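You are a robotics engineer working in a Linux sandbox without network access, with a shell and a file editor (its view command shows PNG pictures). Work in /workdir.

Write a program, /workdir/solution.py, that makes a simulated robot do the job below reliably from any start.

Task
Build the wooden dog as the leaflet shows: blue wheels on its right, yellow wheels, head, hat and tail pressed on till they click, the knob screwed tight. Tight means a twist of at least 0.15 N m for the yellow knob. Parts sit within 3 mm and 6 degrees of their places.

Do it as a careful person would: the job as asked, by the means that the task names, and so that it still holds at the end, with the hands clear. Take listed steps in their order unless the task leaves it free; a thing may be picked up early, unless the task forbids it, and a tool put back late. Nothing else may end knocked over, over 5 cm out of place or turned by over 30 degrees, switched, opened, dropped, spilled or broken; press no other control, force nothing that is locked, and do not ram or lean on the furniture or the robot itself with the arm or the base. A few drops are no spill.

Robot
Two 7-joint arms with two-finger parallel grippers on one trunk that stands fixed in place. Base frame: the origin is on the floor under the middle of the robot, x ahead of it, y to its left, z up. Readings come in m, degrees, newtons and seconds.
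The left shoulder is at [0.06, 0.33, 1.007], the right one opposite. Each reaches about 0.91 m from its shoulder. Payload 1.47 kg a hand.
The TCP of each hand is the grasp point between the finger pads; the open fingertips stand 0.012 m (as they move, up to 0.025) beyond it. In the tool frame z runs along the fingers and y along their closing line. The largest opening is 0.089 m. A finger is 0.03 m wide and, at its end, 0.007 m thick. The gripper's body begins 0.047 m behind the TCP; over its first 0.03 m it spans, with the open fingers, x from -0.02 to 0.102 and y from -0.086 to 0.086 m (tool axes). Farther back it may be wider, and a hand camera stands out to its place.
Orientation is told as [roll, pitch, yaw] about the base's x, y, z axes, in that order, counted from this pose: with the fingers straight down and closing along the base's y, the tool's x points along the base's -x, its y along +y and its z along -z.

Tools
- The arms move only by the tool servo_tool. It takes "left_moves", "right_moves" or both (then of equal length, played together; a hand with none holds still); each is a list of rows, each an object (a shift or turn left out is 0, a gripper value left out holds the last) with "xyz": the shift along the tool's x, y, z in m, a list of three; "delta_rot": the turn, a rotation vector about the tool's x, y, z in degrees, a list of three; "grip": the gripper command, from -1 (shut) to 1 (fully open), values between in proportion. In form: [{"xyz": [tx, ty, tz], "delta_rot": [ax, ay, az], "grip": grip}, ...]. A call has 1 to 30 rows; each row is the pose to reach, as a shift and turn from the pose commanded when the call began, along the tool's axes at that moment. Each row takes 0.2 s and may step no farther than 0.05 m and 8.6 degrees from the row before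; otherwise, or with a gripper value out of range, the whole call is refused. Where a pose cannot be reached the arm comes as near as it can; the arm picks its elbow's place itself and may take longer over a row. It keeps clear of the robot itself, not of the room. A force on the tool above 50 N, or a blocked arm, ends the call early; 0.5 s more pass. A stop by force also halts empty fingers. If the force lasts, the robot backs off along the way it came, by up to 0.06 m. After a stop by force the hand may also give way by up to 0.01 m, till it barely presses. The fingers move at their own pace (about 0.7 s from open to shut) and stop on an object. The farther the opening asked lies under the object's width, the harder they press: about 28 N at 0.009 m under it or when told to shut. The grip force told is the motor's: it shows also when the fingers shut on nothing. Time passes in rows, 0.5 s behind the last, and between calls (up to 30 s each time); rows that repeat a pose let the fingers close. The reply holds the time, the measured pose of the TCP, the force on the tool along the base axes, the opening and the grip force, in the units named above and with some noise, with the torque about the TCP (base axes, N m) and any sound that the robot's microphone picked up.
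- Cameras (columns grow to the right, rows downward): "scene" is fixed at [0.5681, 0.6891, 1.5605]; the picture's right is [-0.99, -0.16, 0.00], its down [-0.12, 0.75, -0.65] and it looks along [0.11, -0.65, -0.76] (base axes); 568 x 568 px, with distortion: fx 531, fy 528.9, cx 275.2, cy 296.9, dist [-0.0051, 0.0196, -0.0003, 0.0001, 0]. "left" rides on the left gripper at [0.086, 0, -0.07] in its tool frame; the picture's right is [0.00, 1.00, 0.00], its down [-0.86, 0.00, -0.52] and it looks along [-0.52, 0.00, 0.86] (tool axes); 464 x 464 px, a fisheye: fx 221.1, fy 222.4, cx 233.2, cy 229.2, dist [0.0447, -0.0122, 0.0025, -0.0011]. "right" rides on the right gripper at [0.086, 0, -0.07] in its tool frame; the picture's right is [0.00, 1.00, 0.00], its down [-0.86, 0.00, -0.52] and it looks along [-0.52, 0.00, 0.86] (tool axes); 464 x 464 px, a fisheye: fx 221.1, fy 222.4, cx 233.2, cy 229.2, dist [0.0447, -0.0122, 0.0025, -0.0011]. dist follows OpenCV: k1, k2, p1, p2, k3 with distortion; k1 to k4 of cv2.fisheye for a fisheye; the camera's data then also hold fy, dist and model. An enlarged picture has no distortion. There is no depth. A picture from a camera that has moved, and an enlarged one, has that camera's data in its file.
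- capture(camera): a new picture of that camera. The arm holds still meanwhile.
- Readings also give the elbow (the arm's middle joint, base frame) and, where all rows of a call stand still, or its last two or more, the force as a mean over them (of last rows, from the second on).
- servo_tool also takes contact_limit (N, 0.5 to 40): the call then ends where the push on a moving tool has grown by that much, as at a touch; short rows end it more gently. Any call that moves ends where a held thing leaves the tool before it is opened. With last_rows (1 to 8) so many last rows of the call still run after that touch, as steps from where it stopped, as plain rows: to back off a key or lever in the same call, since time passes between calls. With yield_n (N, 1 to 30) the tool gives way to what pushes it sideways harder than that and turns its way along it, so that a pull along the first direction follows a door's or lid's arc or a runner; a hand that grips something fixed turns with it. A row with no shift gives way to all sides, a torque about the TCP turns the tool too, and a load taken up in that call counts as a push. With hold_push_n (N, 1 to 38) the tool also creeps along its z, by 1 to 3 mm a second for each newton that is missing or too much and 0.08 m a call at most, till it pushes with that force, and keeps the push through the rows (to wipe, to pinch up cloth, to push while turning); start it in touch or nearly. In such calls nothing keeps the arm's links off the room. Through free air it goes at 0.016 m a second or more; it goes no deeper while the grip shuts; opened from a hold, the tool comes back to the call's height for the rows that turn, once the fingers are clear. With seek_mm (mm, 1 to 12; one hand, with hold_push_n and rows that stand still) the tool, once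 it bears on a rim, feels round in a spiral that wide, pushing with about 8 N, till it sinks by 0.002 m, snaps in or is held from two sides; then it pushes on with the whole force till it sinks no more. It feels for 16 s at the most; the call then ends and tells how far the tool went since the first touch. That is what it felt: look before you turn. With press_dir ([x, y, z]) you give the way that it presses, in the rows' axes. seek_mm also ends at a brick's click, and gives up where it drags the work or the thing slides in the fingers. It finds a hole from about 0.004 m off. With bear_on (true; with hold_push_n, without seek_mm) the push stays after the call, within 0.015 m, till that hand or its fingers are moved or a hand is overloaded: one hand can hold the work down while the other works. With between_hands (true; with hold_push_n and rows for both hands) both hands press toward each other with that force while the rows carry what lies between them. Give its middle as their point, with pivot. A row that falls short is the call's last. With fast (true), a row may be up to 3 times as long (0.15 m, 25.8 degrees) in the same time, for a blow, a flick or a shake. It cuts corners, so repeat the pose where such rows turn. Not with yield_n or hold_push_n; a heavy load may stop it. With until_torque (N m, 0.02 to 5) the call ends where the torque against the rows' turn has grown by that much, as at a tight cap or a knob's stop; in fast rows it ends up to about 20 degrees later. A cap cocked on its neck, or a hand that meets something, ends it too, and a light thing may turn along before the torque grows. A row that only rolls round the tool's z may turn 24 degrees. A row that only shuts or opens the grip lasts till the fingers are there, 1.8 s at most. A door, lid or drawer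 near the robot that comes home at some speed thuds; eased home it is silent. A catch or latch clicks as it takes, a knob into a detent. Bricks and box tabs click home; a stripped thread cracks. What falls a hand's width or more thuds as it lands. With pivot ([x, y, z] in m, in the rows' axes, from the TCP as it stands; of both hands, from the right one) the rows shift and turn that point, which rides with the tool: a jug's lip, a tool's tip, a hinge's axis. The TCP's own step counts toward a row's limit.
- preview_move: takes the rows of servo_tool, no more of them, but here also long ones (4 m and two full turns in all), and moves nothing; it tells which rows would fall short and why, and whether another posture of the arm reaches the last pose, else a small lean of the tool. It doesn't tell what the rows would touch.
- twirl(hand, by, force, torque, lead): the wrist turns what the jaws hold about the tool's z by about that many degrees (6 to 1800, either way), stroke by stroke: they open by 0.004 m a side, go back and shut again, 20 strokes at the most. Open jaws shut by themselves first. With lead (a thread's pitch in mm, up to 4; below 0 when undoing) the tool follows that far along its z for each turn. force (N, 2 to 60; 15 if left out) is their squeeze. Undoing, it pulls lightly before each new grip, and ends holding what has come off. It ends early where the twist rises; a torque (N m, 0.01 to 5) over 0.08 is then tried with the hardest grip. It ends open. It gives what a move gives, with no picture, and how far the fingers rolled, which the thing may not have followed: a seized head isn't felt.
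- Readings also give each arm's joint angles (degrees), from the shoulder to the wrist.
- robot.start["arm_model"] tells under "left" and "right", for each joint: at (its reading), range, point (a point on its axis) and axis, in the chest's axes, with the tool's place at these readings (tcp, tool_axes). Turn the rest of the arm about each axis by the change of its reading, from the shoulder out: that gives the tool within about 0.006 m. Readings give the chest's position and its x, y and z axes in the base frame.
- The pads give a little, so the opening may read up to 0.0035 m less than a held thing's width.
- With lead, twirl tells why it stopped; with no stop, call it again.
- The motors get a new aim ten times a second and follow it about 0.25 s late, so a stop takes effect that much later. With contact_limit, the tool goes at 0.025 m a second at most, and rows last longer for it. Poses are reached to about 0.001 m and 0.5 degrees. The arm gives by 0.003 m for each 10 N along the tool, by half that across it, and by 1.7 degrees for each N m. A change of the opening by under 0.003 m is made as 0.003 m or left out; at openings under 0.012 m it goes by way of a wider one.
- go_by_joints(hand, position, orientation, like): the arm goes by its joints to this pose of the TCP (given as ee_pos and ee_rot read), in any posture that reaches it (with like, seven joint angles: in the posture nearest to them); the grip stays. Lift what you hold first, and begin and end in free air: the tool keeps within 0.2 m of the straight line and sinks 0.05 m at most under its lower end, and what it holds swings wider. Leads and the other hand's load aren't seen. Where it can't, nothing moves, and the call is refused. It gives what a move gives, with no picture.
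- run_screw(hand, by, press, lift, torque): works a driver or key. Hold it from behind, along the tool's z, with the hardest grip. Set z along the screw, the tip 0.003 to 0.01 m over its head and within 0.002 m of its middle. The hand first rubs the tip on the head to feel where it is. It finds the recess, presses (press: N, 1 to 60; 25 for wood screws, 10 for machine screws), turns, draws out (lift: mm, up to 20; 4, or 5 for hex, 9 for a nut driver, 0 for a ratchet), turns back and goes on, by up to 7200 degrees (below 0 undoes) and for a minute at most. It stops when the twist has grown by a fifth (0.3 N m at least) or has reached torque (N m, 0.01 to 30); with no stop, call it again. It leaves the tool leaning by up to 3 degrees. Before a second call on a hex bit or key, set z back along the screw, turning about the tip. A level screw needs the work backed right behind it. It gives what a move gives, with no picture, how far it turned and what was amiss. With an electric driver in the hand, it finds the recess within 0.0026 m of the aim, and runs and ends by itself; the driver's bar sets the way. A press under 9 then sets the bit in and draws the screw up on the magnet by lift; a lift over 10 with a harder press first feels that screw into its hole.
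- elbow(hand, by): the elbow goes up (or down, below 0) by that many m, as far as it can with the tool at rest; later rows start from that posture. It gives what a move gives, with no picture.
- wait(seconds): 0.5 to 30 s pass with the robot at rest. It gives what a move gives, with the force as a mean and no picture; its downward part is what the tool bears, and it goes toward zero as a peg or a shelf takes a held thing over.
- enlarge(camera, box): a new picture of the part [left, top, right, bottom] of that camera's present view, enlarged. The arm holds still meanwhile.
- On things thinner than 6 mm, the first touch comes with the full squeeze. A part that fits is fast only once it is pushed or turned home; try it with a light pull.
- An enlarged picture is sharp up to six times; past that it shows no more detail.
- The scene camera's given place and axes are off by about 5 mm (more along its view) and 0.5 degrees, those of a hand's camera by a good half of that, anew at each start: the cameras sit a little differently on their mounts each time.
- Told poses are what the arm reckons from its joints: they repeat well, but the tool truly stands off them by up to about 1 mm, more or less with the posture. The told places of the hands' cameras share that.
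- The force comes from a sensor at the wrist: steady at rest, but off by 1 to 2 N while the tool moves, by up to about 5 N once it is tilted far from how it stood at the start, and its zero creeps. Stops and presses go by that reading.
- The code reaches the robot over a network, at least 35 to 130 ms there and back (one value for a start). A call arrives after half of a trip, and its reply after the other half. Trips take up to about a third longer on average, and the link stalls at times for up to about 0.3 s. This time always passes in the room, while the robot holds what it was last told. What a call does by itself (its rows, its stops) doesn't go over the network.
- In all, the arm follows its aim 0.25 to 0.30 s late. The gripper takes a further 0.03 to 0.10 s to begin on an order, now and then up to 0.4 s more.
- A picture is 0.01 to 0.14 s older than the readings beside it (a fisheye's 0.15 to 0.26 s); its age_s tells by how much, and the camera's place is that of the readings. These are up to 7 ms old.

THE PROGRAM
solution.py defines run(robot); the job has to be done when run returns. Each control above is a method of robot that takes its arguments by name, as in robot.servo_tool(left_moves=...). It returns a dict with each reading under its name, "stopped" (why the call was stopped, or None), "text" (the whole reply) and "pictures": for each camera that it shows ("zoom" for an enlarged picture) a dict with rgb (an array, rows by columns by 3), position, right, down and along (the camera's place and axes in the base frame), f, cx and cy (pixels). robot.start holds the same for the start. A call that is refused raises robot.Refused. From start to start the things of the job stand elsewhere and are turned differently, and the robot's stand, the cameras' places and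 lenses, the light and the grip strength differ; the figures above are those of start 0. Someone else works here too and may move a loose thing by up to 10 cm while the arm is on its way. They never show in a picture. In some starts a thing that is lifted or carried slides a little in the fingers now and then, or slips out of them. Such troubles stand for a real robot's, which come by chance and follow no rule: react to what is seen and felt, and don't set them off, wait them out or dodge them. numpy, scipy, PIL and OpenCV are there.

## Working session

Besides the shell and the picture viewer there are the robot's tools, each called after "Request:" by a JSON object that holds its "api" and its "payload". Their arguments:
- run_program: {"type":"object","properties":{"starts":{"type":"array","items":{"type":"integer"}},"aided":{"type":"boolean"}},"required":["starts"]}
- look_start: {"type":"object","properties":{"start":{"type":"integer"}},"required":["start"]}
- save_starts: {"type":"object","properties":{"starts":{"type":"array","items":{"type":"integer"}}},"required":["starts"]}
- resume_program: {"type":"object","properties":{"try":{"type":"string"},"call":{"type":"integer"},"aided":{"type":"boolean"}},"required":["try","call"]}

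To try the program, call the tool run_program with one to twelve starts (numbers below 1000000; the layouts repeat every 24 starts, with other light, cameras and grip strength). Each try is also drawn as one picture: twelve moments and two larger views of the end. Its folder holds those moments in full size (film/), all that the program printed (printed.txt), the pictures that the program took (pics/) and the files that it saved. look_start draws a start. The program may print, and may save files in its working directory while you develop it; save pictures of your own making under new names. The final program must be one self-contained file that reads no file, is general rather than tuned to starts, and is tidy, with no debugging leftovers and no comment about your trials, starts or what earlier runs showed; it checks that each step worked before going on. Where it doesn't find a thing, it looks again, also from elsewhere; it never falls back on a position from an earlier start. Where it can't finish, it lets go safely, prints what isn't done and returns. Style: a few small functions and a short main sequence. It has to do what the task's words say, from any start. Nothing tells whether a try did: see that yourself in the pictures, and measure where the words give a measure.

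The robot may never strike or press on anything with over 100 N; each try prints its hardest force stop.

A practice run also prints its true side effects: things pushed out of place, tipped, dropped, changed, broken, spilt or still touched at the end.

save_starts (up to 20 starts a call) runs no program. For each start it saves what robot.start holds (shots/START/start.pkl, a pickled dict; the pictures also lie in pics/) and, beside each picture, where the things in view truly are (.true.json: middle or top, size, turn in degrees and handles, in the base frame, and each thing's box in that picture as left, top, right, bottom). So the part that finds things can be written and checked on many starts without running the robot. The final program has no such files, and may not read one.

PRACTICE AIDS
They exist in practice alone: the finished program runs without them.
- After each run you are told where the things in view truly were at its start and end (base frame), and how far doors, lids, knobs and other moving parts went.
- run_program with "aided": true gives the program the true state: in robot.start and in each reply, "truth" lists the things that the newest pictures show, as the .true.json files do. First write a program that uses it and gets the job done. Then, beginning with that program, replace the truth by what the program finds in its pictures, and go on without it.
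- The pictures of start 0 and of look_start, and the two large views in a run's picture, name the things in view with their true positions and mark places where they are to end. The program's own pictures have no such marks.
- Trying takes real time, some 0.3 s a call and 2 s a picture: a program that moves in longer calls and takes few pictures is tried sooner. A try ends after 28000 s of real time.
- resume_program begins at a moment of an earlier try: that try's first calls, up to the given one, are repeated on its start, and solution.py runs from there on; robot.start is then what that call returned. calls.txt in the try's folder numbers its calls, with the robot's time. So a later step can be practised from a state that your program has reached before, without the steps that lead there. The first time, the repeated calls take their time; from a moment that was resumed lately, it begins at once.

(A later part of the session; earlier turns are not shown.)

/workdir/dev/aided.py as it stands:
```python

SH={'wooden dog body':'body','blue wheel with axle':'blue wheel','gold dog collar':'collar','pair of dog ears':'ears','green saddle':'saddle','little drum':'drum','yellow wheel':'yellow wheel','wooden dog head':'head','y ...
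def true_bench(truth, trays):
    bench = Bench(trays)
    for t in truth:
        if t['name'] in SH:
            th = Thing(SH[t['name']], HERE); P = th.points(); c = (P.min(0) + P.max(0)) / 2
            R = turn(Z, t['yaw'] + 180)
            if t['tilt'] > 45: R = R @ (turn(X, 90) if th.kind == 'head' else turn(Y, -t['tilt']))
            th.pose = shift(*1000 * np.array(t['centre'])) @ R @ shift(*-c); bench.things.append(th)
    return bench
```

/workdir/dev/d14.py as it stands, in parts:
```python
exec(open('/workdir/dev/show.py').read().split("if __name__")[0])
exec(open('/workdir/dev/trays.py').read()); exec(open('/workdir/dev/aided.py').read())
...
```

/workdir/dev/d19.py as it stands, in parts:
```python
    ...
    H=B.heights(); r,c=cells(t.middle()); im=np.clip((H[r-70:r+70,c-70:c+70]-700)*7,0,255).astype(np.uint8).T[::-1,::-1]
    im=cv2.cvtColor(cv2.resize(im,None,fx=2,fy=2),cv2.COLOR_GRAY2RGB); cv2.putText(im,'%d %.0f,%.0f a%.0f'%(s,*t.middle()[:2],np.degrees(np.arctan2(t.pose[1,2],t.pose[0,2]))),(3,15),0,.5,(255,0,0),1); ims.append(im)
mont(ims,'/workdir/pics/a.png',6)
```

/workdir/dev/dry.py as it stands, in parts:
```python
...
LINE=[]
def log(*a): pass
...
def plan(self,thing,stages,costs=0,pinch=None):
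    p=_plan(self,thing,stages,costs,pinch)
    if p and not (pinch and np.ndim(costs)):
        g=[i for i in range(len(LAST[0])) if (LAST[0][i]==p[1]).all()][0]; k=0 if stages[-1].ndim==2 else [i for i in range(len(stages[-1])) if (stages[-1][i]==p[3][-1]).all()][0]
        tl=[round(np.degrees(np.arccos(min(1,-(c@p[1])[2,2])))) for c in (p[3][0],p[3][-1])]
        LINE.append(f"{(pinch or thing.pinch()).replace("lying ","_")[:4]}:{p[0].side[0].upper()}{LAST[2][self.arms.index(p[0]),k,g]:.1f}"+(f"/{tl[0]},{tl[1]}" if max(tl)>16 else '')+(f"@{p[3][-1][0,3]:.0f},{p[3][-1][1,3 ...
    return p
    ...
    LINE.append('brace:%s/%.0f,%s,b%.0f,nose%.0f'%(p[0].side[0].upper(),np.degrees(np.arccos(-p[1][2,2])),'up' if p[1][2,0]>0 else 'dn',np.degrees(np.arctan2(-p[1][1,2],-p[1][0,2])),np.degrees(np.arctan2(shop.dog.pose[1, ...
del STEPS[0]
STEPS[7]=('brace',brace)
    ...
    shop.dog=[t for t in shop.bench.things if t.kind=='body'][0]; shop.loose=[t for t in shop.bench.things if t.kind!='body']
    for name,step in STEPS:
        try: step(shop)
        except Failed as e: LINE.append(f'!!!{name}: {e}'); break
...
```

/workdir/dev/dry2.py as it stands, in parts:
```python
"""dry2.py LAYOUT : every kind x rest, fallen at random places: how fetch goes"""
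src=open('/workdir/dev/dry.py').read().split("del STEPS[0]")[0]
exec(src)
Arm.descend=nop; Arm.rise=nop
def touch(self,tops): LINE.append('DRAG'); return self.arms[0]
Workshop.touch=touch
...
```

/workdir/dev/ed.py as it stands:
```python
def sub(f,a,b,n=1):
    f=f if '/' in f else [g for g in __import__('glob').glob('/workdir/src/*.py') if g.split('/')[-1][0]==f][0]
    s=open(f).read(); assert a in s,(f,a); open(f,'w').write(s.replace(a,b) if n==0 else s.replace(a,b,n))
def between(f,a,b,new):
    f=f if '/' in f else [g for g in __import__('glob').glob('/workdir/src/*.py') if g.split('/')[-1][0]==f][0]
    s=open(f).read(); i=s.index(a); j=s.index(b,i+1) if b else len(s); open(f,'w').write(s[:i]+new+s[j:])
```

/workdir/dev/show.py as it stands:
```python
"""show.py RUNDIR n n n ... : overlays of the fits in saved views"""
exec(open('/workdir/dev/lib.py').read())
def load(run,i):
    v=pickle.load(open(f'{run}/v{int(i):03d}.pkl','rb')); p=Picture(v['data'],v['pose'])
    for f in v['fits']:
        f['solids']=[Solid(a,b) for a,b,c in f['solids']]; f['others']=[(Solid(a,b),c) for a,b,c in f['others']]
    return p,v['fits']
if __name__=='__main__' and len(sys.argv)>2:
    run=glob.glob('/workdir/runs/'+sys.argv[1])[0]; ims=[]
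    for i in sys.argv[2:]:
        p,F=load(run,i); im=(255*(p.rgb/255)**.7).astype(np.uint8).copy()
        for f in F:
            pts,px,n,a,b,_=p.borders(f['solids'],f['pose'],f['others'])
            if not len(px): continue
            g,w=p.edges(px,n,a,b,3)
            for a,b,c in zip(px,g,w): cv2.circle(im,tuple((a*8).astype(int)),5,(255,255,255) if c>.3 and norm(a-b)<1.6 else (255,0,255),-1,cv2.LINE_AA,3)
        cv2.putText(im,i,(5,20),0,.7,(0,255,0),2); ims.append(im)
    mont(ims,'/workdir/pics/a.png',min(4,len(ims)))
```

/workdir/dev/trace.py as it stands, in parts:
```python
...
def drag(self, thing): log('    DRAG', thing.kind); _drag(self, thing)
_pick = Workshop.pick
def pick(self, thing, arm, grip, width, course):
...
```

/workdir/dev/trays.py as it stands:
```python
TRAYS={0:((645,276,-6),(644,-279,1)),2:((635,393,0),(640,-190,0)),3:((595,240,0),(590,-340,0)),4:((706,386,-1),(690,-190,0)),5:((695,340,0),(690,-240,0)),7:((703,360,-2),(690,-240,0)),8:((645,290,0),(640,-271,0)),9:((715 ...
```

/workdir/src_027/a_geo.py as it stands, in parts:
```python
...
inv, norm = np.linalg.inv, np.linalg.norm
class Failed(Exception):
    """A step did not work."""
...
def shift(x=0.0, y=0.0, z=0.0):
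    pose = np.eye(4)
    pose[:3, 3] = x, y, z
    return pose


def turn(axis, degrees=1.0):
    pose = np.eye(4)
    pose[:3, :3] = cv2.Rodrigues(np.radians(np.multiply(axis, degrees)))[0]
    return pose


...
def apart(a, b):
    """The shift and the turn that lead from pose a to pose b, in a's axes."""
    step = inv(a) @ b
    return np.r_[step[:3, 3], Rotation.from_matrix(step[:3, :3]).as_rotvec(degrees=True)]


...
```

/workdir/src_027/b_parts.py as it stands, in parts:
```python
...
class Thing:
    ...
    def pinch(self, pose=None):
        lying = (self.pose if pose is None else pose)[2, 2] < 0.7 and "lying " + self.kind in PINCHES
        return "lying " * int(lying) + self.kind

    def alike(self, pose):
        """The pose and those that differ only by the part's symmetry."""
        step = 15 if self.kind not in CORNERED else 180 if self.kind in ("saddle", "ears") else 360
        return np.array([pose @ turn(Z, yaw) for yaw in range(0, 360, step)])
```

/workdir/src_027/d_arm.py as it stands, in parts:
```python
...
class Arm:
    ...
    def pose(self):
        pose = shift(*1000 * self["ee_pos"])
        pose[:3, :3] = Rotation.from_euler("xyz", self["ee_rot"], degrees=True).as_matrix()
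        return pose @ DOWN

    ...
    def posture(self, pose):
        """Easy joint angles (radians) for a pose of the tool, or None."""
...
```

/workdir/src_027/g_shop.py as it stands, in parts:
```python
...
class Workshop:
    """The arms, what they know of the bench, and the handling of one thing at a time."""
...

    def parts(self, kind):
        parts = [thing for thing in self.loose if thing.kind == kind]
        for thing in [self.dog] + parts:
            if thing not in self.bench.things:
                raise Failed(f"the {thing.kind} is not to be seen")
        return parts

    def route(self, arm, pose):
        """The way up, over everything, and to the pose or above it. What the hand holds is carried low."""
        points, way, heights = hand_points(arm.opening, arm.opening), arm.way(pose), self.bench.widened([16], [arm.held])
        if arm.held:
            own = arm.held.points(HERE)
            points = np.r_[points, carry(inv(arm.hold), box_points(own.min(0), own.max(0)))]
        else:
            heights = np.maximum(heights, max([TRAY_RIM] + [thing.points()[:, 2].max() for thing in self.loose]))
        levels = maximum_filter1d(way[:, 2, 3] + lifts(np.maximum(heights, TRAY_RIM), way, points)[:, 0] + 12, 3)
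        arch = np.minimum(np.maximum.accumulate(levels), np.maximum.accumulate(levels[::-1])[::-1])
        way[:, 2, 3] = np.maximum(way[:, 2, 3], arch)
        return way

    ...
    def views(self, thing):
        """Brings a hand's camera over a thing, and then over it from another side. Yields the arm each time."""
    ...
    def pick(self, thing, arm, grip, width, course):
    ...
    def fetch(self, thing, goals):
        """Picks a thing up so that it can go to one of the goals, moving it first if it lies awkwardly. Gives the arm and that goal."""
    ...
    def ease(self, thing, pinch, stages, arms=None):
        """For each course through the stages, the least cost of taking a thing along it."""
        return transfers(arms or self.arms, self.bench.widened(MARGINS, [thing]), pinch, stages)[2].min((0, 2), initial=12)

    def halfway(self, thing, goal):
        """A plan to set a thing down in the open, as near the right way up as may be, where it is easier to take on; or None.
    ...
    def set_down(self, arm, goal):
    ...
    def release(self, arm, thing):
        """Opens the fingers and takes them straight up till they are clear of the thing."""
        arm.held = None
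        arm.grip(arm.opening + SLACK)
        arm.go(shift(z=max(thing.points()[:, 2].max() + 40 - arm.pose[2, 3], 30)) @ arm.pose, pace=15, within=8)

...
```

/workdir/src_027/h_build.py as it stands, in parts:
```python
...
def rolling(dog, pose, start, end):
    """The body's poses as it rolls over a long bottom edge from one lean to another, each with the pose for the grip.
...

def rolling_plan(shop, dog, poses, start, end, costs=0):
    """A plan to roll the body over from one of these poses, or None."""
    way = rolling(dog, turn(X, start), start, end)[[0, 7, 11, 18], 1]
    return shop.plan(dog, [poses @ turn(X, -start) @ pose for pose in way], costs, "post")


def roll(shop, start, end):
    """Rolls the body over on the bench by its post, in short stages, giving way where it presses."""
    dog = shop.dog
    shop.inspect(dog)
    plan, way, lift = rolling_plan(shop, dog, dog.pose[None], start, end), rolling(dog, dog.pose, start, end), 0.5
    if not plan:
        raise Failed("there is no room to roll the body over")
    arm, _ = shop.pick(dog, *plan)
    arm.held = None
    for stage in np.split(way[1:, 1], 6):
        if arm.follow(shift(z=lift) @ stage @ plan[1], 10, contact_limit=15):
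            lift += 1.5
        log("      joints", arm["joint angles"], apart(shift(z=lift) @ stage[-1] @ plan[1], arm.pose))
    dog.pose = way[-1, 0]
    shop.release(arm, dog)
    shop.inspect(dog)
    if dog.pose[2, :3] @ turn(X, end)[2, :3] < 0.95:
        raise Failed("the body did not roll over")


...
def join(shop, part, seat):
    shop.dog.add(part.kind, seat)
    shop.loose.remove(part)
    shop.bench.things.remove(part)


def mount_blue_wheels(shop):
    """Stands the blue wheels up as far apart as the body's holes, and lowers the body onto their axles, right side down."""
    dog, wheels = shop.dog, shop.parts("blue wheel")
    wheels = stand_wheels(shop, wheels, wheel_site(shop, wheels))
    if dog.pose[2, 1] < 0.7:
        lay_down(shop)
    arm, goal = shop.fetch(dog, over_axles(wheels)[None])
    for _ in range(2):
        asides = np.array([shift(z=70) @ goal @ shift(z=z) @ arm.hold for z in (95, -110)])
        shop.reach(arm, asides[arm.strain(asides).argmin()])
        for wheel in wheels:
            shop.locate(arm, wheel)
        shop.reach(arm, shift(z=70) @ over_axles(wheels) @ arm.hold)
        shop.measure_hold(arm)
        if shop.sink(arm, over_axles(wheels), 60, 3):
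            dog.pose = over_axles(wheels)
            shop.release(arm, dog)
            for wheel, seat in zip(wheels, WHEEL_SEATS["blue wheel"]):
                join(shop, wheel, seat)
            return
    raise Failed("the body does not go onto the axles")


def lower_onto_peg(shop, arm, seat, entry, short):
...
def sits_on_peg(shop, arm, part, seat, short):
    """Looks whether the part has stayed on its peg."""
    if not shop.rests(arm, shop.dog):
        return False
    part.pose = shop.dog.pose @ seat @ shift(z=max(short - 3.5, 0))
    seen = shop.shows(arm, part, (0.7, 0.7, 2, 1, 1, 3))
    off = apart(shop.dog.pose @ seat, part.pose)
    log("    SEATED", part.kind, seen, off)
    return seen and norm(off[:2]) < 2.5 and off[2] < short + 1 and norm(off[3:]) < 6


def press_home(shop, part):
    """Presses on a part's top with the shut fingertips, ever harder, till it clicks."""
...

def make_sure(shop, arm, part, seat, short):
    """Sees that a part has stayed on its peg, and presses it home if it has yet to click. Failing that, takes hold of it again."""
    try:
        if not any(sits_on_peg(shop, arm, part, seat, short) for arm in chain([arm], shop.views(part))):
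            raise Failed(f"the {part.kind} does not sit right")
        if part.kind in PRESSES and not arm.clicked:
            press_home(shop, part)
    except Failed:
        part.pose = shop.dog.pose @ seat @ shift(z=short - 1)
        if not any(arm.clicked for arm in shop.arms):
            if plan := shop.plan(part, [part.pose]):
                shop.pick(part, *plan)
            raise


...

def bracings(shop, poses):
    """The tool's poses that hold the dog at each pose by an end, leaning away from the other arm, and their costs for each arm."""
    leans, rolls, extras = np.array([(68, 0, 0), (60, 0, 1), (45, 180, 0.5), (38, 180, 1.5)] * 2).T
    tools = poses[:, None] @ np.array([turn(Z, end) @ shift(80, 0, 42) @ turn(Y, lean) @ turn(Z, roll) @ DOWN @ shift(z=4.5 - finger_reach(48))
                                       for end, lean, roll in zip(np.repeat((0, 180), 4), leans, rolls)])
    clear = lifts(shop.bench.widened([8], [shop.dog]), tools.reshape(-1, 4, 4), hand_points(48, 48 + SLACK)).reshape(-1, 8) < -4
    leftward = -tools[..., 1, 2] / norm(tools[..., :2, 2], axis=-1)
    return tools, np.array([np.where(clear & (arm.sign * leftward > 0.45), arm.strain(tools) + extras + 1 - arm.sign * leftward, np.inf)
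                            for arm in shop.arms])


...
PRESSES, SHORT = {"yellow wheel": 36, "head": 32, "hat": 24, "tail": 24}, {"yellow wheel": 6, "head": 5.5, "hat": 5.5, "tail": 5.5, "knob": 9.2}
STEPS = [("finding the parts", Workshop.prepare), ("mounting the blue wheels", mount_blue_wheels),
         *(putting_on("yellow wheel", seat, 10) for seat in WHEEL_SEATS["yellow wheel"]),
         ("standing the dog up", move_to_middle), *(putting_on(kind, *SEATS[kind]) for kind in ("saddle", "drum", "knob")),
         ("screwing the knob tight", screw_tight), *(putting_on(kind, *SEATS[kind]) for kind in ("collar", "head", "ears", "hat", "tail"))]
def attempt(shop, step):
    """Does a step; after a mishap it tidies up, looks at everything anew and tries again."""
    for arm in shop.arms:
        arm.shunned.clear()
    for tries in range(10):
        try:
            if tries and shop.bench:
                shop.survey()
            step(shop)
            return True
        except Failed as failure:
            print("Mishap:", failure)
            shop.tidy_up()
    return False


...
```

```bash
cd /workdir; cat > /tmp/e.py <<'EOF'
import sys; sys.path.insert(0,'/workdir/dev')
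from ed import *
between('h','def make_sure','def bracings','''def make_sure(shop, arms, part, seat, short):
    """Sees that a part sits on its peg, and presses it home if it has yet to click. Failing that, takes it off again."""
    part.pose = shop.dog.pose @ seat
    try:
        if not any(sits_on_peg(shop, arm, part, seat, short) for arm in chain(arms, shop.views(part))):
            raise Failed(f"the {part.kind} does not sit on its peg")
        if part.kind in PRESSES and not shop.clicked():
            press_home(shop, part)
    except Failed:
        part.pose = shop.dog.pose @ seat @ shift(z=short - 1)
        if not shop.clicked():
            if plan := shop.halfway(part, part.pose):
                shop.set_down(*shop.pick(part, *plan))
            raise


def put_on(shop, kind, seat, entry):
    """Sets a part on its peg, and presses it home where it takes that. A part that is not on the bench may be on the peg already."""
    dog, short, parts = shop.dog, SHORT.get(kind, 3.5), shop.parts(kind)
    if gone := [part for part in parts if part not in shop.bench.things]:
        part, arms = gone[0], []
    else:
        part = min(parts, key=lambda part: shop.ease(part, part.pinch(), [part.pose])[0])
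        arm, goal = shop.fetch(part, part.alike(dog.pose @ seat))
        seat, arms = inv(dog.pose) @ goal, [arm]
        lower_onto_peg(shop, arm, seat, entry, short)
        shop.release(arm, part)
    make_sure(shop, arms, part, seat, short)
    join(shop, part, seat)


''')
sub('h','''    shop.bench.things.remove(part)
''','''    shop.bench.things = [thing for thing in shop.bench.things if thing is not part]
''')
sub('h','''        arm.shunned.clear()
''','''        arm.shunned, arm.clicked = [], False
''')
sub('h','''    dog, wheels = shop.dog, shop.parts("blue wheel")
''','''    dog, wheels = shop.dog, shop.parts("blue wheel")
    if not set(wheels) <= set(shop.bench.things):
        raise Failed("a blue wheel is not to be seen")
''')
between('g','    def parts(self, kind):','    def route','''    def parts(self, kind):
        if self.dog not in self.bench.things:
            raise Failed("the body is not to be seen")
        return [thing for thing in self.loose if thing.kind == kind]

    def clicked(self):
        return any(arm.clicked for arm in self.arms)

''')
EOF
python /tmp/e.py; grep -n "clicked" src/*.py; cat dev/d14.py | head -40
```

```text
src/d_arm.py:36:        self.held, self.hold, self.clicked, self.shunned = None, HERE, False, []
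src/d_arm.py:129:        self.clicked |= any(line.startswith("heard") and ("snap" in line or "click" in line) for line in reading["text"].splitlines())
src/g_shop.py:59:    def clicked(self):
src/g_shop.py:60:        return any(arm.clicked for arm in self.arms)
src/h_build.py:170:        if not arm.clicked:
src/h_build.py:174:    if not arm.clicked:
src/h_build.py:175:        raise Failed(f"the {part.kind} has not clicked")
src/h_build.py:184:        if part.kind in PRESSES and not shop.clicked():
src/h_build.py:188:        if not shop.clicked():
src/h_build.py:299:        arm.shunned, arm.clicked = [], False
exec(open('/workdir/dev/show.py').read().split("if __name__")[0])
exec(open('/workdir/dev/trays.py').read()); exec(open('/workdir/dev/aided.py').read())
import json
def truth(n):
    seen={}
    for c in ('scene','left','right'):
        for t in json.load(open(f'/workdir/shots/{n}/pics/000_{c}.true.json'))['things']:
            if 'tilt' in t: seen[t['name'],tuple(t['centre'])]=t
    return list(seen.values())
ORDER=["body","head","saddle","blue wheel","blue wheel","yellow wheel","yellow wheel","drum","ears","collar","knob","hat","tail"]
def mid(t): P=t.points(HERE); return carry(t.pose,(P.min(0)+P.max(0))/2)
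if __name__=='__main__' and len(sys.argv)>1:
  for s in map(int,sys.argv[1:]):
    P=[load(f'/workdir/runs/015_start{s}',i)[0] for i in (2,3,4,5)]; t=time.time()
    T=[shift(*a[:2])@turn(Z,a[2]) for a in TRAYS[s]]; B=Bench(T); G=true_bench(truth(s),T).things; out=[]
    for k in ORDER:
        th=Thing(k,HERE); th.pose,score=search(P,B,th); B.things.append(th)
        for p in P: p.erase(th)
        g=min([g for g in G if g.kind==k],key=lambda g:norm(mid(g)-mid(th)))
        e=norm(mid(g)-mid(th)); up=abs(g.pose[2,2]-th.pose[2,2])>.3
        a=np.degrees(np.arccos(np.clip(g.pose[:3,0]@th.pose[:3,0] if k!='tail' else g.pose[:3,2]@th.pose[:3,2],-1,1)))
        if k in('saddle','ears'): a=min(a,180-a)
        out.append(f"{k[:4]} {score:.2f} {e:.0f}"+(f"/{a:.0f}" if k in('body','head','saddle','ears','tail') else '')+(' UP' if up else ''))
    print(s,' | '.join(out),'%.0fs'%(time.time()-t),flush=True)
```

```bash
cd /workdir; for r in runs/021_* runs/027_*; do echo "$r: $(awk '/^STEP/{f=($2==4)} f' $r/log.txt | grep -A12 'PICK body.*w8' | grep -E 'PICK|TOUCH|search' | head -4 | sed -E 's/ +/ /g; s/ T \[[^]]*\]//' | cut -c1-150 | tr '\n' '|')"; done
```

```text
runs/021_start24: 
runs/021_start25: 
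runs/021_start27: 
runs/021_start39: 
runs/021_start40: 
runs/021_start41: 
runs/021_start42: 
runs/021_start43: 
runs/021_start44: 
runs/021_start45: 
runs/021_start46: 
runs/021_start47: 
runs/027_start48: 
runs/027_start49:  PICK body left lean 40 -> 15 w8 tcp [-8. 3.56 90.3 ] to [608.81 448.28 717.84] [-0. 0.01 1. ]| PICK body left lean 15 -> 15 w8 tcp [-8.92 -3.44 88.3 ] to [628. -88. 717.] [0. 0. 1.]| #290 t491 servo l {'contact_limit': 3} [624.1 -79.3 804.4] F [0.3, 0.0, -1.8] w7.7 g28 9: TOUCH |
runs/027_start50:  PICK body left lean 5 -> 60 w8 tcp [-8. 11.93 83.89] to [586.68 652.4 716.78] [0.01 0.01 1. ]| PICK body left lean 0 -> 0 w8 tcp [-8. 0. 88.77] to [620. 104. 717.] [0. 0. 1.]| #559 t1086 servo l {'contact_limit': 3} [624. 110.5 805.9] F [0.3, 0.5, -1.8] w8.1 g28 10: TOUCH |
runs/027_start51:  PICK body left lean 41 -> 14 w8 tcp [-8. 3.56 90.3 ] to [598.47 515.61 716.93] [-0. 0.01 1. ]| PICK body left lean 14 -> 15 w8 tcp [-10.52 -2.52 88.3 ] to [620. -48. 717.] [0. 0. 1.]| v52 search body 0.85 [599.61 453.14 716.71] up [ 0. -0. 1.]| v52 search head 0.68 [ 530.38 -264.93 709.81] up [ 0. -0. 1.]|
runs/027_start52:  PICK body left lean 55 -> 0 w8 tcp [-8. 0. 90.77] to [721.75 394.62 722.62] [-0. 0.01 1. ]| PICK body left lean 1 -> 0 w8 tcp [-8. 0. 88.77] to [652. 96. 717.] [0. 0. 1.]| v49 search body 0.80 [709.15 378.86 721.43] up [-0. -0. 1.]| v49 search head 0.78 [ 612.41 -125.14 732.99] up [-0. -1. -0.]|
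runs/027_start53: 
runs/027_start54:  PICK body left lean 55 -> 1 w8 tcp [-8. 0. 90.77] to [657.23 376. 722.96] [-0.01 0.01 1. ]| PICK body left lean 14 -> 15 w8 tcp [-8.92 -3.44 88.3 ] to [564. 80. 717.] [0. 0. 1.]| #289 t493 servo l {'contact_limit': 3} [560.8 88.7 805. ] F [-0.3, -0.7, -3.1] w7.5 g28 10: TOUCH |
runs/027_start55:  PICK body left lean 13 -> 68 w8 tcp [-8. 12.77 82.16] to [645.88 617.92 717.93] [-0. 0. 1.]| PICK body left lean 0 -> 0 w8 tcp [-8. 0. 88.77] to [692. 336. 722.] [0. 0. 1.]| v34 search body 0.85 [595.57 607.34 716.94] up [-0. -0.01 1. ]| v34 search head 0.82 [ 675.22 -189.71 732.92] up [-0. -1. -0.]|
runs/027_start56:  PICK body left lean 41 -> 14 w8 tcp [-8. 3.56 90.3 ] to [609.04 553.55 718.69] [-0.01 0.02 1. ]| PICK body left lean 0 -> 0 w8 tcp [-8. 0. 88.77] to [580. 8. 717.] [0. 0. 1.]| v33 search body 0.85 [589.87 552.81 717.08] up [-0. -0. 1.]| v33 search head 0.85 [ 572.57 -198.82 733. ] up [ 0. -1. -0.]|
runs/027_start57:  PICK body left lean 41 -> 14 w8 tcp [-8. 3.56 90.3 ] to [641.92 458.59 719.32] [0.01 0.01 1. ]| PICK body left lean 0 -> 0 w8 tcp [-8. 0. 88.77] to [660. 200. 722.] [0. 0. 1.]| #292 t513 servo l {'contact_limit': 3} [659. 189.9 810.9] F [-0.5, 0.5, -2.3] w8.1 g28 9: TOUCH |
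runs/027_start58:  PICK body left lean 56 -> 1 w8 tcp [-8. 0. 90.77] to [658.58 604.99 718.87] [-0.01 0.02 1. ]| PICK body left lean 0 -> 0 w8 tcp [-8. 0. 88.77] to [588. 48. 717.] [0. 0. 1.]| #636 t1347 servo l {'contact_limit': 3} [588.5 39.8 805.3] F [-0.2, -0.9, -1.8] w8.0 g28 9: TOUCH |
runs/027_start59:  PICK body left lean 41 -> 14 w8 tcp [-8. 3.56 90.3 ] to [609.55 592.46 719.15] [0. 0.02 1. ]| PICK body left lean 0 -> 0 w8 tcp [-8. 0. 88.77] to [652. 48. 717.] [0. 0. 1.]| #331 t592 servo l {'contact_limit': 3} [649.1 41. 806.3] F [-0.1, 0.0, -1.8] w7.6 g28 8: TOUCH |
```

```bash
cd /workdir; cat /tmp/r0 /tmp/r1 | wc -l; cat > dev/dry3.py <<'EOF'
import os
src=open('/workdir/dev/dry.py').read()
head,tail=src.split("del STEPS[0]")
exec(head)
F=int(os.environ['F'])
import inspect as _i
exec(''.join(open('/workdir/src/h_build.py').read().split('def rolling_plan')[:1]).replace('-55, 55',f'-{F}, {F}'))
_roll=roll
def roll(shop,start,end):
    dog=shop.dog; p=rolling_plan(shop,dog,dog.pose[None],start,end)
    if p:
        LINE.pop(); Q=[p[0].posture(w@p[1]) for w in rolling(dog,dog.pose,start,end)[::3,1]]
        LINE.append('q5,q6:'+'/'.join('x' if q is None else '%.0f,%.0f'%tuple(np.degrees(q[4:6])) for q in Q[::2]))
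    _roll(shop,start,end)
exec("del STEPS[0]"+tail.replace("for name,step in STEPS:","for name,step in STEPS[:4]:"))
EOF
pkill -f resrch; (F=55 python dev/dry3.py 0 2 3 4 5 7 8 9 10 11 12 14 > /tmp/f55 2>&1 &  F=90 python dev/dry3.py 0 2 3 4 5 7 8 9 10 11 12 14 > /tmp/f90 2>&1; wait); cat /tmp/f55 /tmp/f90;  cat /tmp/r0 /tmp/r1
```

```text
8
0 blue:L0.4 blue:L0.5 body:R0.8@588,24 q5,q6:6,73/11,25/-104,33/-110,35 post:L1.4/15,40 _bod:L0.4@628,539 yell:L0.7 yell:L0.5 post:L1.6/40,15 q5,q6:-42,46/-42,48/-16,44/12,61 post:L1.6/40,15 body:L0.4@620,0 15s
2 blue:L0.4 blue:L0.3 body:L0.5@620,128 q5,q6:4,73/-56,34/-119,26/-127,30 post:L1.3/15,40 _bod:L0.6@591,648 yell:L0.5 yell:L0.7 post:L1.5/55,0 q5,q6:119,51/116,48/75,34/0,54 post:L1.5/55,0 body:L0.5@596,96 14s
3 blue:L0.4 blue:L0.2 body:L0.5@604,32 q5,q6:-9,73/14,40/77,57/79,57 post:R1.9/15,40 _bod:L0.4@593,506 yell:L0.6 yell:L0.5 post:L1.4/40,15 q5,q6:-81,54/-78,55/-19,34/11,60 post:L1.4/40,15 body:L0.4@620,-48 15s
4 blue:L0.5 blue:L0.5 body:L0.8@676,104 q5,q6:-0,56/-79,25/-136,41/-139,47 post:L1.5/0,55 _bod:L0.5@708,386 yell:L1.0 yell:L1.2 post:L1.5/55,0 q5,q6:-129,46/-125,42/-74,30/-0,58 post:L1.5/55,0 body:L0.8@652,96 14s
5 blue:L0.4 blue:L0.4 body:L1.2/30,30@739,326 q5,q6:-0,61/-17,4/-142,37/-146,43 post:L1.7/0,55 _bod:L0.8@655,592 yell:L0.6 yell:L3.7 post:L1.6/55,0 q5,q6:130,46/126,42/75,30/0,58 post:L1.6/55,0 body:L0.7@612,80 18s
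7 blue:L0.5 blue:L0.3 body:L0.7/30,30@676,152 q5,q6:42,52/14,48/-7,64/-7,63 post:L2.5/45,10 _bod:L1.0@646,619 yell:L0.6 yell:L1.0 post:L1.8/55,0 q5,q6:104,56/102,54/71,44/0,59 post:L1.8/55,0 body:L0.5@708,344 11s
8 blue:L0.6 blue:L0.4 body:R0.9@620,16 q5,q6:-0,54/-78,31/-121,47/-124,51 post:L1.5/0,55 _bod:L0.6@607,544 yell:L0.5 yell:L0.6 post:L1.4/40,15 q5,q6:119,29/111,26/53,37/-4,74 post:L1.4/40,15 body:L0.5@588,8 14s
9 blue:L0.4 blue:L0.7/30,30 body:R0.9@676,-8 q5,q6:-0,63/28,44/82,72/82,72 post:R2.6/0,55 _bod:L1.0/30,30@670,469 yell:L0.7 yell:L0.8 post:L1.4/55,0 q5,q6:3,-60/3,-53/3,-2/0,54 post:L1.4/55,0 body:L0.7@668,176 13s
10 blue:L0.5 blue:L0.4 body:L0.7@612,64 q5,q6:5,75/11,24/-109,29/-116,33 post:L1.4/15,40 _bod:L0.6@615,600 yell:L0.5 yell:L0.6 post:L1.5/55,0 q5,q6:127,49/123,45/76,30/0,53 post:L1.5/55,0 body:L0.5@588,48 18s
11 blue:L0.3 blue:L0.4 body:L0.7@681,36 q5,q6:0,63/6,2/-11,-48/-11,-55 post:L1.8/0,55 _bod:L0.6@599,592 yell:L0.5 yell:L0.6 post:L1.4/55,0 q5,q6:128,50/124,45/78,28/0,51 post:L1.4/55,0 body:L0.7@644,48 14s
12 blue:L0.4 blue:L0.5 body:L1.4/30,30@739,222 q5,q6:-0,65/-73,31/-126,41/-129,45 post:L2.6/0,55 _bod:L0.7@655,496 yell:L0.6 yell:L0.8 post:L1.4/55,0 q5,q6:144,45/140,39/78,22/-0,53 post:L1.4/55,0 body:L0.8@668,-40 14s
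14 blue:L0.4 blue:L0.5 body:L1.7/45,45@668,176 q5,q6:42,54/14,47/-8,60/-7,59 post:L2.1/45,10 _bod:L0.7@655,496 yell:L0.6 yell:L0.8 post:L1.4/55,0 q5,q6:144,45/140,39/78,22/0,53 post:L1.4/55,0 body:L0.6@628,208 11s
0 blue:L0.4 blue:L0.5 body:L0.6@666,217 q5,q6:-19,82/0,50/33,41/82,79 post:L2.8/30,60 _bod:L0.9@628,539 yell:L0.7 yell:L0.5 post:L2.4/60,30 q5,q6:-52,60/-33,44/0,49/21,75 post:L2.4/60,30 body:L0.4@620,0 14s
2 blue:L0.5 blue:L0.3 body:L0.4@630,113 q5,q6:-32,75/-14,54/14,51/33,68 post:L2.8/45,45 _bod:L1.0@599,661 yell:L1.2 yell:L0.6 post:L3.3/22,68 q5,q6:-15,70/7,50/36,51/81,89 post:L3.3/22,68 body:L0.4@596,96 13s
3 blue:L0.3 blue:L0.2 body:R0.5@598,23 q5,q6:-21,78/0,52/29,48/47,64 post:R2.9/30,60 _bod:L0.5@580,491 yell:L0.6 yell:L0.5 post:L2.3/60,30 q5,q6:-53,62/-37,44/0,43/24,65 post:L2.3/60,30 body:L0.4@620,-48 14s
4 blue:L0.4 blue:L0.7/30,30 body:L1.6@698,151 q5,q6:71,95/25,61/-0,55/-21,71 post:L4.4/60,30 _bod:L1.4@716,381 yell:L0.6 yell:L2.0 post:L5.2/22,68 q5,q6:16,71/-7,58/-31,65/-76,98 post:L5.2/22,68 body:L0.5@652,96 14s
5 blue:L0.6 blue:L0.4 body:L2.4/30,30@716,280 q5,q6:76,97/32,61/7,54/-16,68 post:L4.4/68,22 _bod:L0.5@666,608 yell:L1.8 yell:L2.0 !!!putting the yellow wheel on: the place is out of reach 21s
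7 blue:L0.2 blue:L0.5 !!!mounting the blue wheels: there is no room to roll the body over 8s
8 blue:L0.6 blue:L0.4 body:L0.9@650,55 q5,q6:79,91/34,54/7,52/-15,73 post:L4.3/68,22 _bod:L1.2@638,528 yell:L0.5 yell:L0.8 post:L2.7/60,30 q5,q6:44,71/28,54/-0,52/-23,70 post:L2.7/60,30 body:L0.4@588,8 14s
9 blue:L0.4 blue:L0.8/30,30 body:R0.7@660,-424 q5,q6:31,79/14,56/-14,50/-35,65 post:R3.3/45,45 _bod:R2.6@676,-7 _bod:L0.7/30,30@676,507 yell:L1.3 yell:L0.7 post:L2.9/60,30 q5,q6:-47,65/-29,51/-0,54/21,77 post:L2.9/60,30 body:L0.6@668,176 14s
10 blue:L0.4 blue:L0.5 body:L0.5@628,128 q5,q6:86,84/72,61/7,44/-14,71 post:L3.1/68,22 _bod:L0.4@628,595 yell:L0.9 yell:L0.5 post:L2.8/60,30 q5,q6:-83,77/-33,41/-0,52/19,83 post:L2.8/60,30 body:L0.6@588,48 16s
11 blue:L0.2 blue:L0.5 body:L1.1@656,101 q5,q6:30,80/13,57/-14,51/-34,65 post:L3.0/45,45 _bod:L0.4@628,587 yell:L0.8 yell:L0.6 post:L2.7/60,30 q5,q6:-82,78/-33,42/0,51/20,81 post:L2.7/60,30 body:L0.6@644,48 13s
12 blue:L0.5 blue:L0.5 body:L2.2/45,45@698,311 q5,q6:22,73/-0,52/-28,53/-43,71 post:L2.8/30,60 _bod:L0.5@666,512 yell:L1.3 yell:L0.8 post:L3.4/22,68 q5,q6:-15,70/7,50/36,51/81,89 post:L3.4/22,68 body:L1.1@668,-40 15s
14 blue:L0.3 blue:L0.6 body:L1.7/45,45@668,176 q5,q6:82,88/37,48/7,48/-15,72 post:L3.5/68,22 _bod:L0.5@684,491 yell:L1.5 yell:L0.8 post:L2.9/60,30 q5,q6:-45,68/-28,52/0,55/22,77 post:L2.9/60,30 body:L0.5@628,208 12s
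021_start24 58 saddle CHANGED 0.68 [597.9  -99.9  705.14] [ 0. -0.  1.] -> 0.75 d0.83 [597. -98. 733.] [-0.18 -0.11 -0.98]
021_start27 42 body CHANGED 0.37 [595.63 462.84 717.48] [-0.  0.  1.] -> 0.35 d0.11 [591. 463. 717.] [-0.03  0.02  1.  ]
021_start41 63 head CHANGED 0.81 [ 575.39 -194.22  733.15] [ 0. -1. -0.] -> 0.86 d0.79 [ 534. -188.  733.] [ 0. -1.  0.]
021_start41 101 tail         0.30 [ 762.11 -668.15  716.87] [-0.99 -0.   -0.1 ] -> 0.30 d-0.07 [ 762. -668.  717.] [-0.99  0.   -0.1 ]
021_start41 106 tail         0.29 [ 761.52 -669.63  716.78] [-0.99  0.   -0.1 ] -> 0.29 d-0.02 [ 762. -670.  717.] [-0.99  0.   -0.1 ]
021_start41 107 tail         0.31 [ 761.34 -666.71  716.93] [-0.99  0.   -0.1 ] -> 0.31 d-0.03 [ 761. -667.  717.] [-0.99  0.   -0.1 ]
021_start41 112 tail         0.30 [ 760.17 -668.58  716.81] [-0.99  0.   -0.1 ] -> 0.30 d0.11 [ 760. -669.  717.] [-0.99  0.   -0.1 ]
021_start41 113 tail         0.30 [ 762.17 -666.3   716.92] [-0.99 -0.   -0.1 ] -> 0.30 d-0.01 [ 762. -666.  717.] [-0.99  0.   -0.1 ]
```

```bash
cd /workdir; cat > /tmp/e.py <<'EOF'
import sys; sys.path.insert(0,'/workdir/dev')
from ed import *
between('h','def rolling_plan','def roll(','''def rolling_plan(shop, dog, poses, start, end, costs=0):
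    """A plan to roll the body over from one of these poses, ending well away from the table's edge; or None."""
    stages = [poses @ turn(X, -start) @ pose for pose in rolling(dog, turn(X, start), start, end)[[0, 7, 11, 18], 1]]
    return shop.plan(dog, stages, np.where(stages[-1][:, 0, 3] > shop.bench.front + 75, costs, np.inf), "post")


''')
sub('h','''        log("      joints", arm["joint angles"], apart(shift(z=lift) @ stage[-1] @ plan[1], arm.pose))
''','')
sub('h','''    log("    SEATED", part.kind, seen, off)
''','')
sub('/workdir/dev/dry.py',"        try: step(shop)","        for a in shop.arms: a.clicked=False\n        try: step(shop)")
sub('/workdir/dev/dry2.py',"def touch(self,tops):","def touch(self,tops,thing):")
sub('/workdir/dev/trace.py',"_pick = Workshop.pick","""_sits0 = sits_on_peg
def sits_on_peg(shop, arm, part, seat, short):
    out = _sits0(shop, arm, part, seat, short); log('    SEATED', part.kind, out, apart(shop.dog.pose @ seat, part.pose)); return out
_pick = Workshop.pick""")
EOF
python /tmp/e.py; (python dev/dry.py 0 2 3 4 5 7 > /tmp/f55 2>&1 &  python dev/dry.py 8 9 10 11 12 14 > /tmp/f90 2>&1; wait); cat /tmp/f55 /tmp/f90
```

```text
0 blue:L0.4 blue:L0.5 body:L0.8@708,248 _bod:L0.5@628,539 yell:L0.7 yell:L0.5 body:L0.4@620,0 sadd:R4.5 drum:R0.5 knob:R0.9 brace:L/45,dn,b120,nose-60 coll:L3.4 head:R2.4/30,60 head:R0.7 ears:R1.6 hat:R1.0 _tai:L3.1 _tai:L2.8/66,30 tail:L0.6 45s
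2 blue:L0.4 blue:L0.3 body:L0.5@620,128 _bod:L0.6@591,648 yell:L0.5 yell:L0.7 body:L0.5@596,96 sadd:R1.6 drum:R0.9 knob:R1.0 brace:R/45,dn,b-105,nose75 coll:L0.8 head:L4.1/22,68 head:L0.6 ears:R1.8/30,30 hat:R1.2 _tai:L1.2 _tai:L2.9/66,30 tail:L0.6 45s
3 blue:L0.4 blue:L0.2 body:L0.5@604,32 _bod:L0.4@593,506 yell:L0.6 yell:L0.5 body:L0.4@620,-48 sadd:R1.9 drum:R0.3 knob:R0.7 brace:L/45,dn,b105,nose-75 coll:R0.8 head:R0.5 ears:R2.0/30,30 hat:R0.7 tail:L0.7 23s
4 blue:L0.5 blue:L0.5 body:L0.8@676,104 _bod:L0.5@708,386 yell:L1.0 yell:L1.2 body:L0.8@652,96 sadd:R3.0/30,30 drum:R1.1 knob:R2.0/30,30 brace:R/68,up,b-75,nose105 coll:L1.3 head:L1.9/60,30 head:L0.4 ears:L2.5/45,45 hat:R1.6/30,30 _tai:L1.6 _tai:L4.1/66,30 tail:L1.0 35s
5 blue:L0.4 blue:L0.4 body:L1.2/30,30@739,326 _bod:L0.8@655,592 yell:L0.6 yell:L3.7 body:L0.7@612,80 sadd:R1.8 drum:R0.5 knob:R1.3 brace:R/45,dn,b-90,nose90 coll:L0.9 head:R2.0/60,30 head:R0.8/30,30 ears:L2.0 hat:R1.3 _tai:L3.5 _tai:L3.5/66,30 tail:L1.2 35s
7 blue:L0.5 blue:L0.3 body:L0.7/30,30@676,152 _bod:L1.0@646,619 yell:L0.6 yell:L1.0 body:L0.5@708,344 sadd:L1.5 drum:R0.6 drum:L0.6 knob:R0.6 knob:L1.0 brace:R/68,up,b-120,nose-120 coll:L0.9 head:R2.1/60,30 head:L0.8 ears:R4.1/60,60 ears:R0.9 ears:L1.4 hat:R3.2/60,60 hat:R0.9 hat:L0.9 _tai:L2.0 _tai:L3.5/66,30 tail:L1.1 47s
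8 blue:L0.6 blue:L0.4 body:R0.9@620,16 _bod:L0.6@607,544 yell:L0.5 yell:L0.6 body:L0.5@588,8 sadd:R1.3 drum:R0.5 knob:R1.1 brace:L/45,dn,b90,nose90 coll:L0.8 head:R2.4/30,60 head:R0.8 ears:R1.5 hat:R1.0 _tai:L5.6/66,30 tail:L1.2 29s
9 blue:L0.4 blue:L0.7/30,30 body:R0.9@676,-8 _bod:L1.0/30,30@670,469 yell:L0.7 yell:L0.8 body:L0.7@668,176 sadd:L1.8 drum:R1.1/30,30 knob:R1.6/30,30 brace:R/45,dn,b-90,nose90 coll:L2.2 head:R2.7/30,60 head:L1.0 ears:R6.1/68,68 ears:R1.1 ears:L1.9/30,30 hat:R2.2/45,45 _tai:L6.4 _tai:L3.0/66,30 tail:L1.2 39s
10 blue:L0.5 blue:L0.4 body:L0.7@635,50 _bod:L0.6@615,600 yell:L0.5 yell:L0.6 body:L0.5@588,48 sadd:R1.5 drum:R0.5 knob:R0.9 brace:L/45,dn,b90,nose90 coll:L0.7 head:R2.6/30,60 head:R0.6 ears:R1.8 hat:R1.0 _tai:L2.0 _tai:L3.1/66,30 tail:L1.2 46s
11 blue:L0.3 blue:L0.4 body:L0.7@681,36 _bod:L0.6@599,592 yell:L0.5 yell:L0.6 body:L0.7@644,48 sadd:R1.7 drum:R0.6 knob:R1.0 brace:L/45,dn,b75,nose75 coll:L1.0 head:R2.2/45,45 head:R0.8/30,30 ears:R1.9/30,30 hat:R1.3 _tai:L1.5 _tai:L3.0/66,30 tail:L0.8 41s
12 blue:L0.4 blue:L0.5 body:L1.4/30,30@739,222 _bod:L0.7@655,496 yell:L0.6 yell:L0.8 body:L0.8@668,-40 sadd:R1.8 drum:R0.5 knob:R1.1 brace:L/68,up,b120,nose120 coll:L1.6 head:R4.0/22,68 head:R0.9 ears:R1.8 hat:R1.0 _tai:L1.5 _tai:L3.3/66,30 tail:R1.0 32s
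14 blue:L0.4 blue:L0.5 body:L1.7/45,45@668,176 _bod:L0.7@655,496 yell:L0.6 yell:L0.8 body:L0.6@628,208 sadd:R2.6/30,30 drum:R1.0/30,30 knob:R1.6/30,30 brace:R/45,dn,b-90,nose90 coll:L1.1 head:R2.3/60,30 head:L0.7 ears:R4.2/60,60 ears:R0.7 ears:L1.5 hat:R2.1/45,45 _tai:L5.5 _tai:L3.1/66,30 tail:L1.1 33s
```

```bash
cd /workdir; cat > /tmp/e.py <<'EOF'
import sys; sys.path.insert(0,'/workdir/dev')
from ed import *
sub('h','''    return shop.plan(dog, stages, np.where(stages[-1][:, 0, 3] > shop.bench.front + 75, costs, np.inf), "post")''',
'''    risks = np.interp(stages[-1][:, 0, 3] - shop.bench.front, (65, 85), (1, 0), left=np.inf)
    return shop.plan(dog, stages, costs + risks, "post")''')
EOF
python /tmp/e.py; N=8 python dev/dry.py 3 ; python dev/mk.py trace; python -c "import ast;ast.parse(open('solution.py').read())"; python -m pyflakes solution.py 2>/dev/null | head; cp -r src src_028; (python dev/resrch.py 0 2 all '027_*' '025_*' > /tmp/r0 2>&1 &) ; (python dev/resrch.py 1 2 all '027_*' '025_*' > /tmp/r1 2>&1 &)
```

```text
3 drum:R0.3 knob:R0.7 brace:L/45,dn,b105,nose-75 coll:R0.8 head:R0.5 ears:R2.0/30,30 hat:R0.7 tail:L0.7 20s
```

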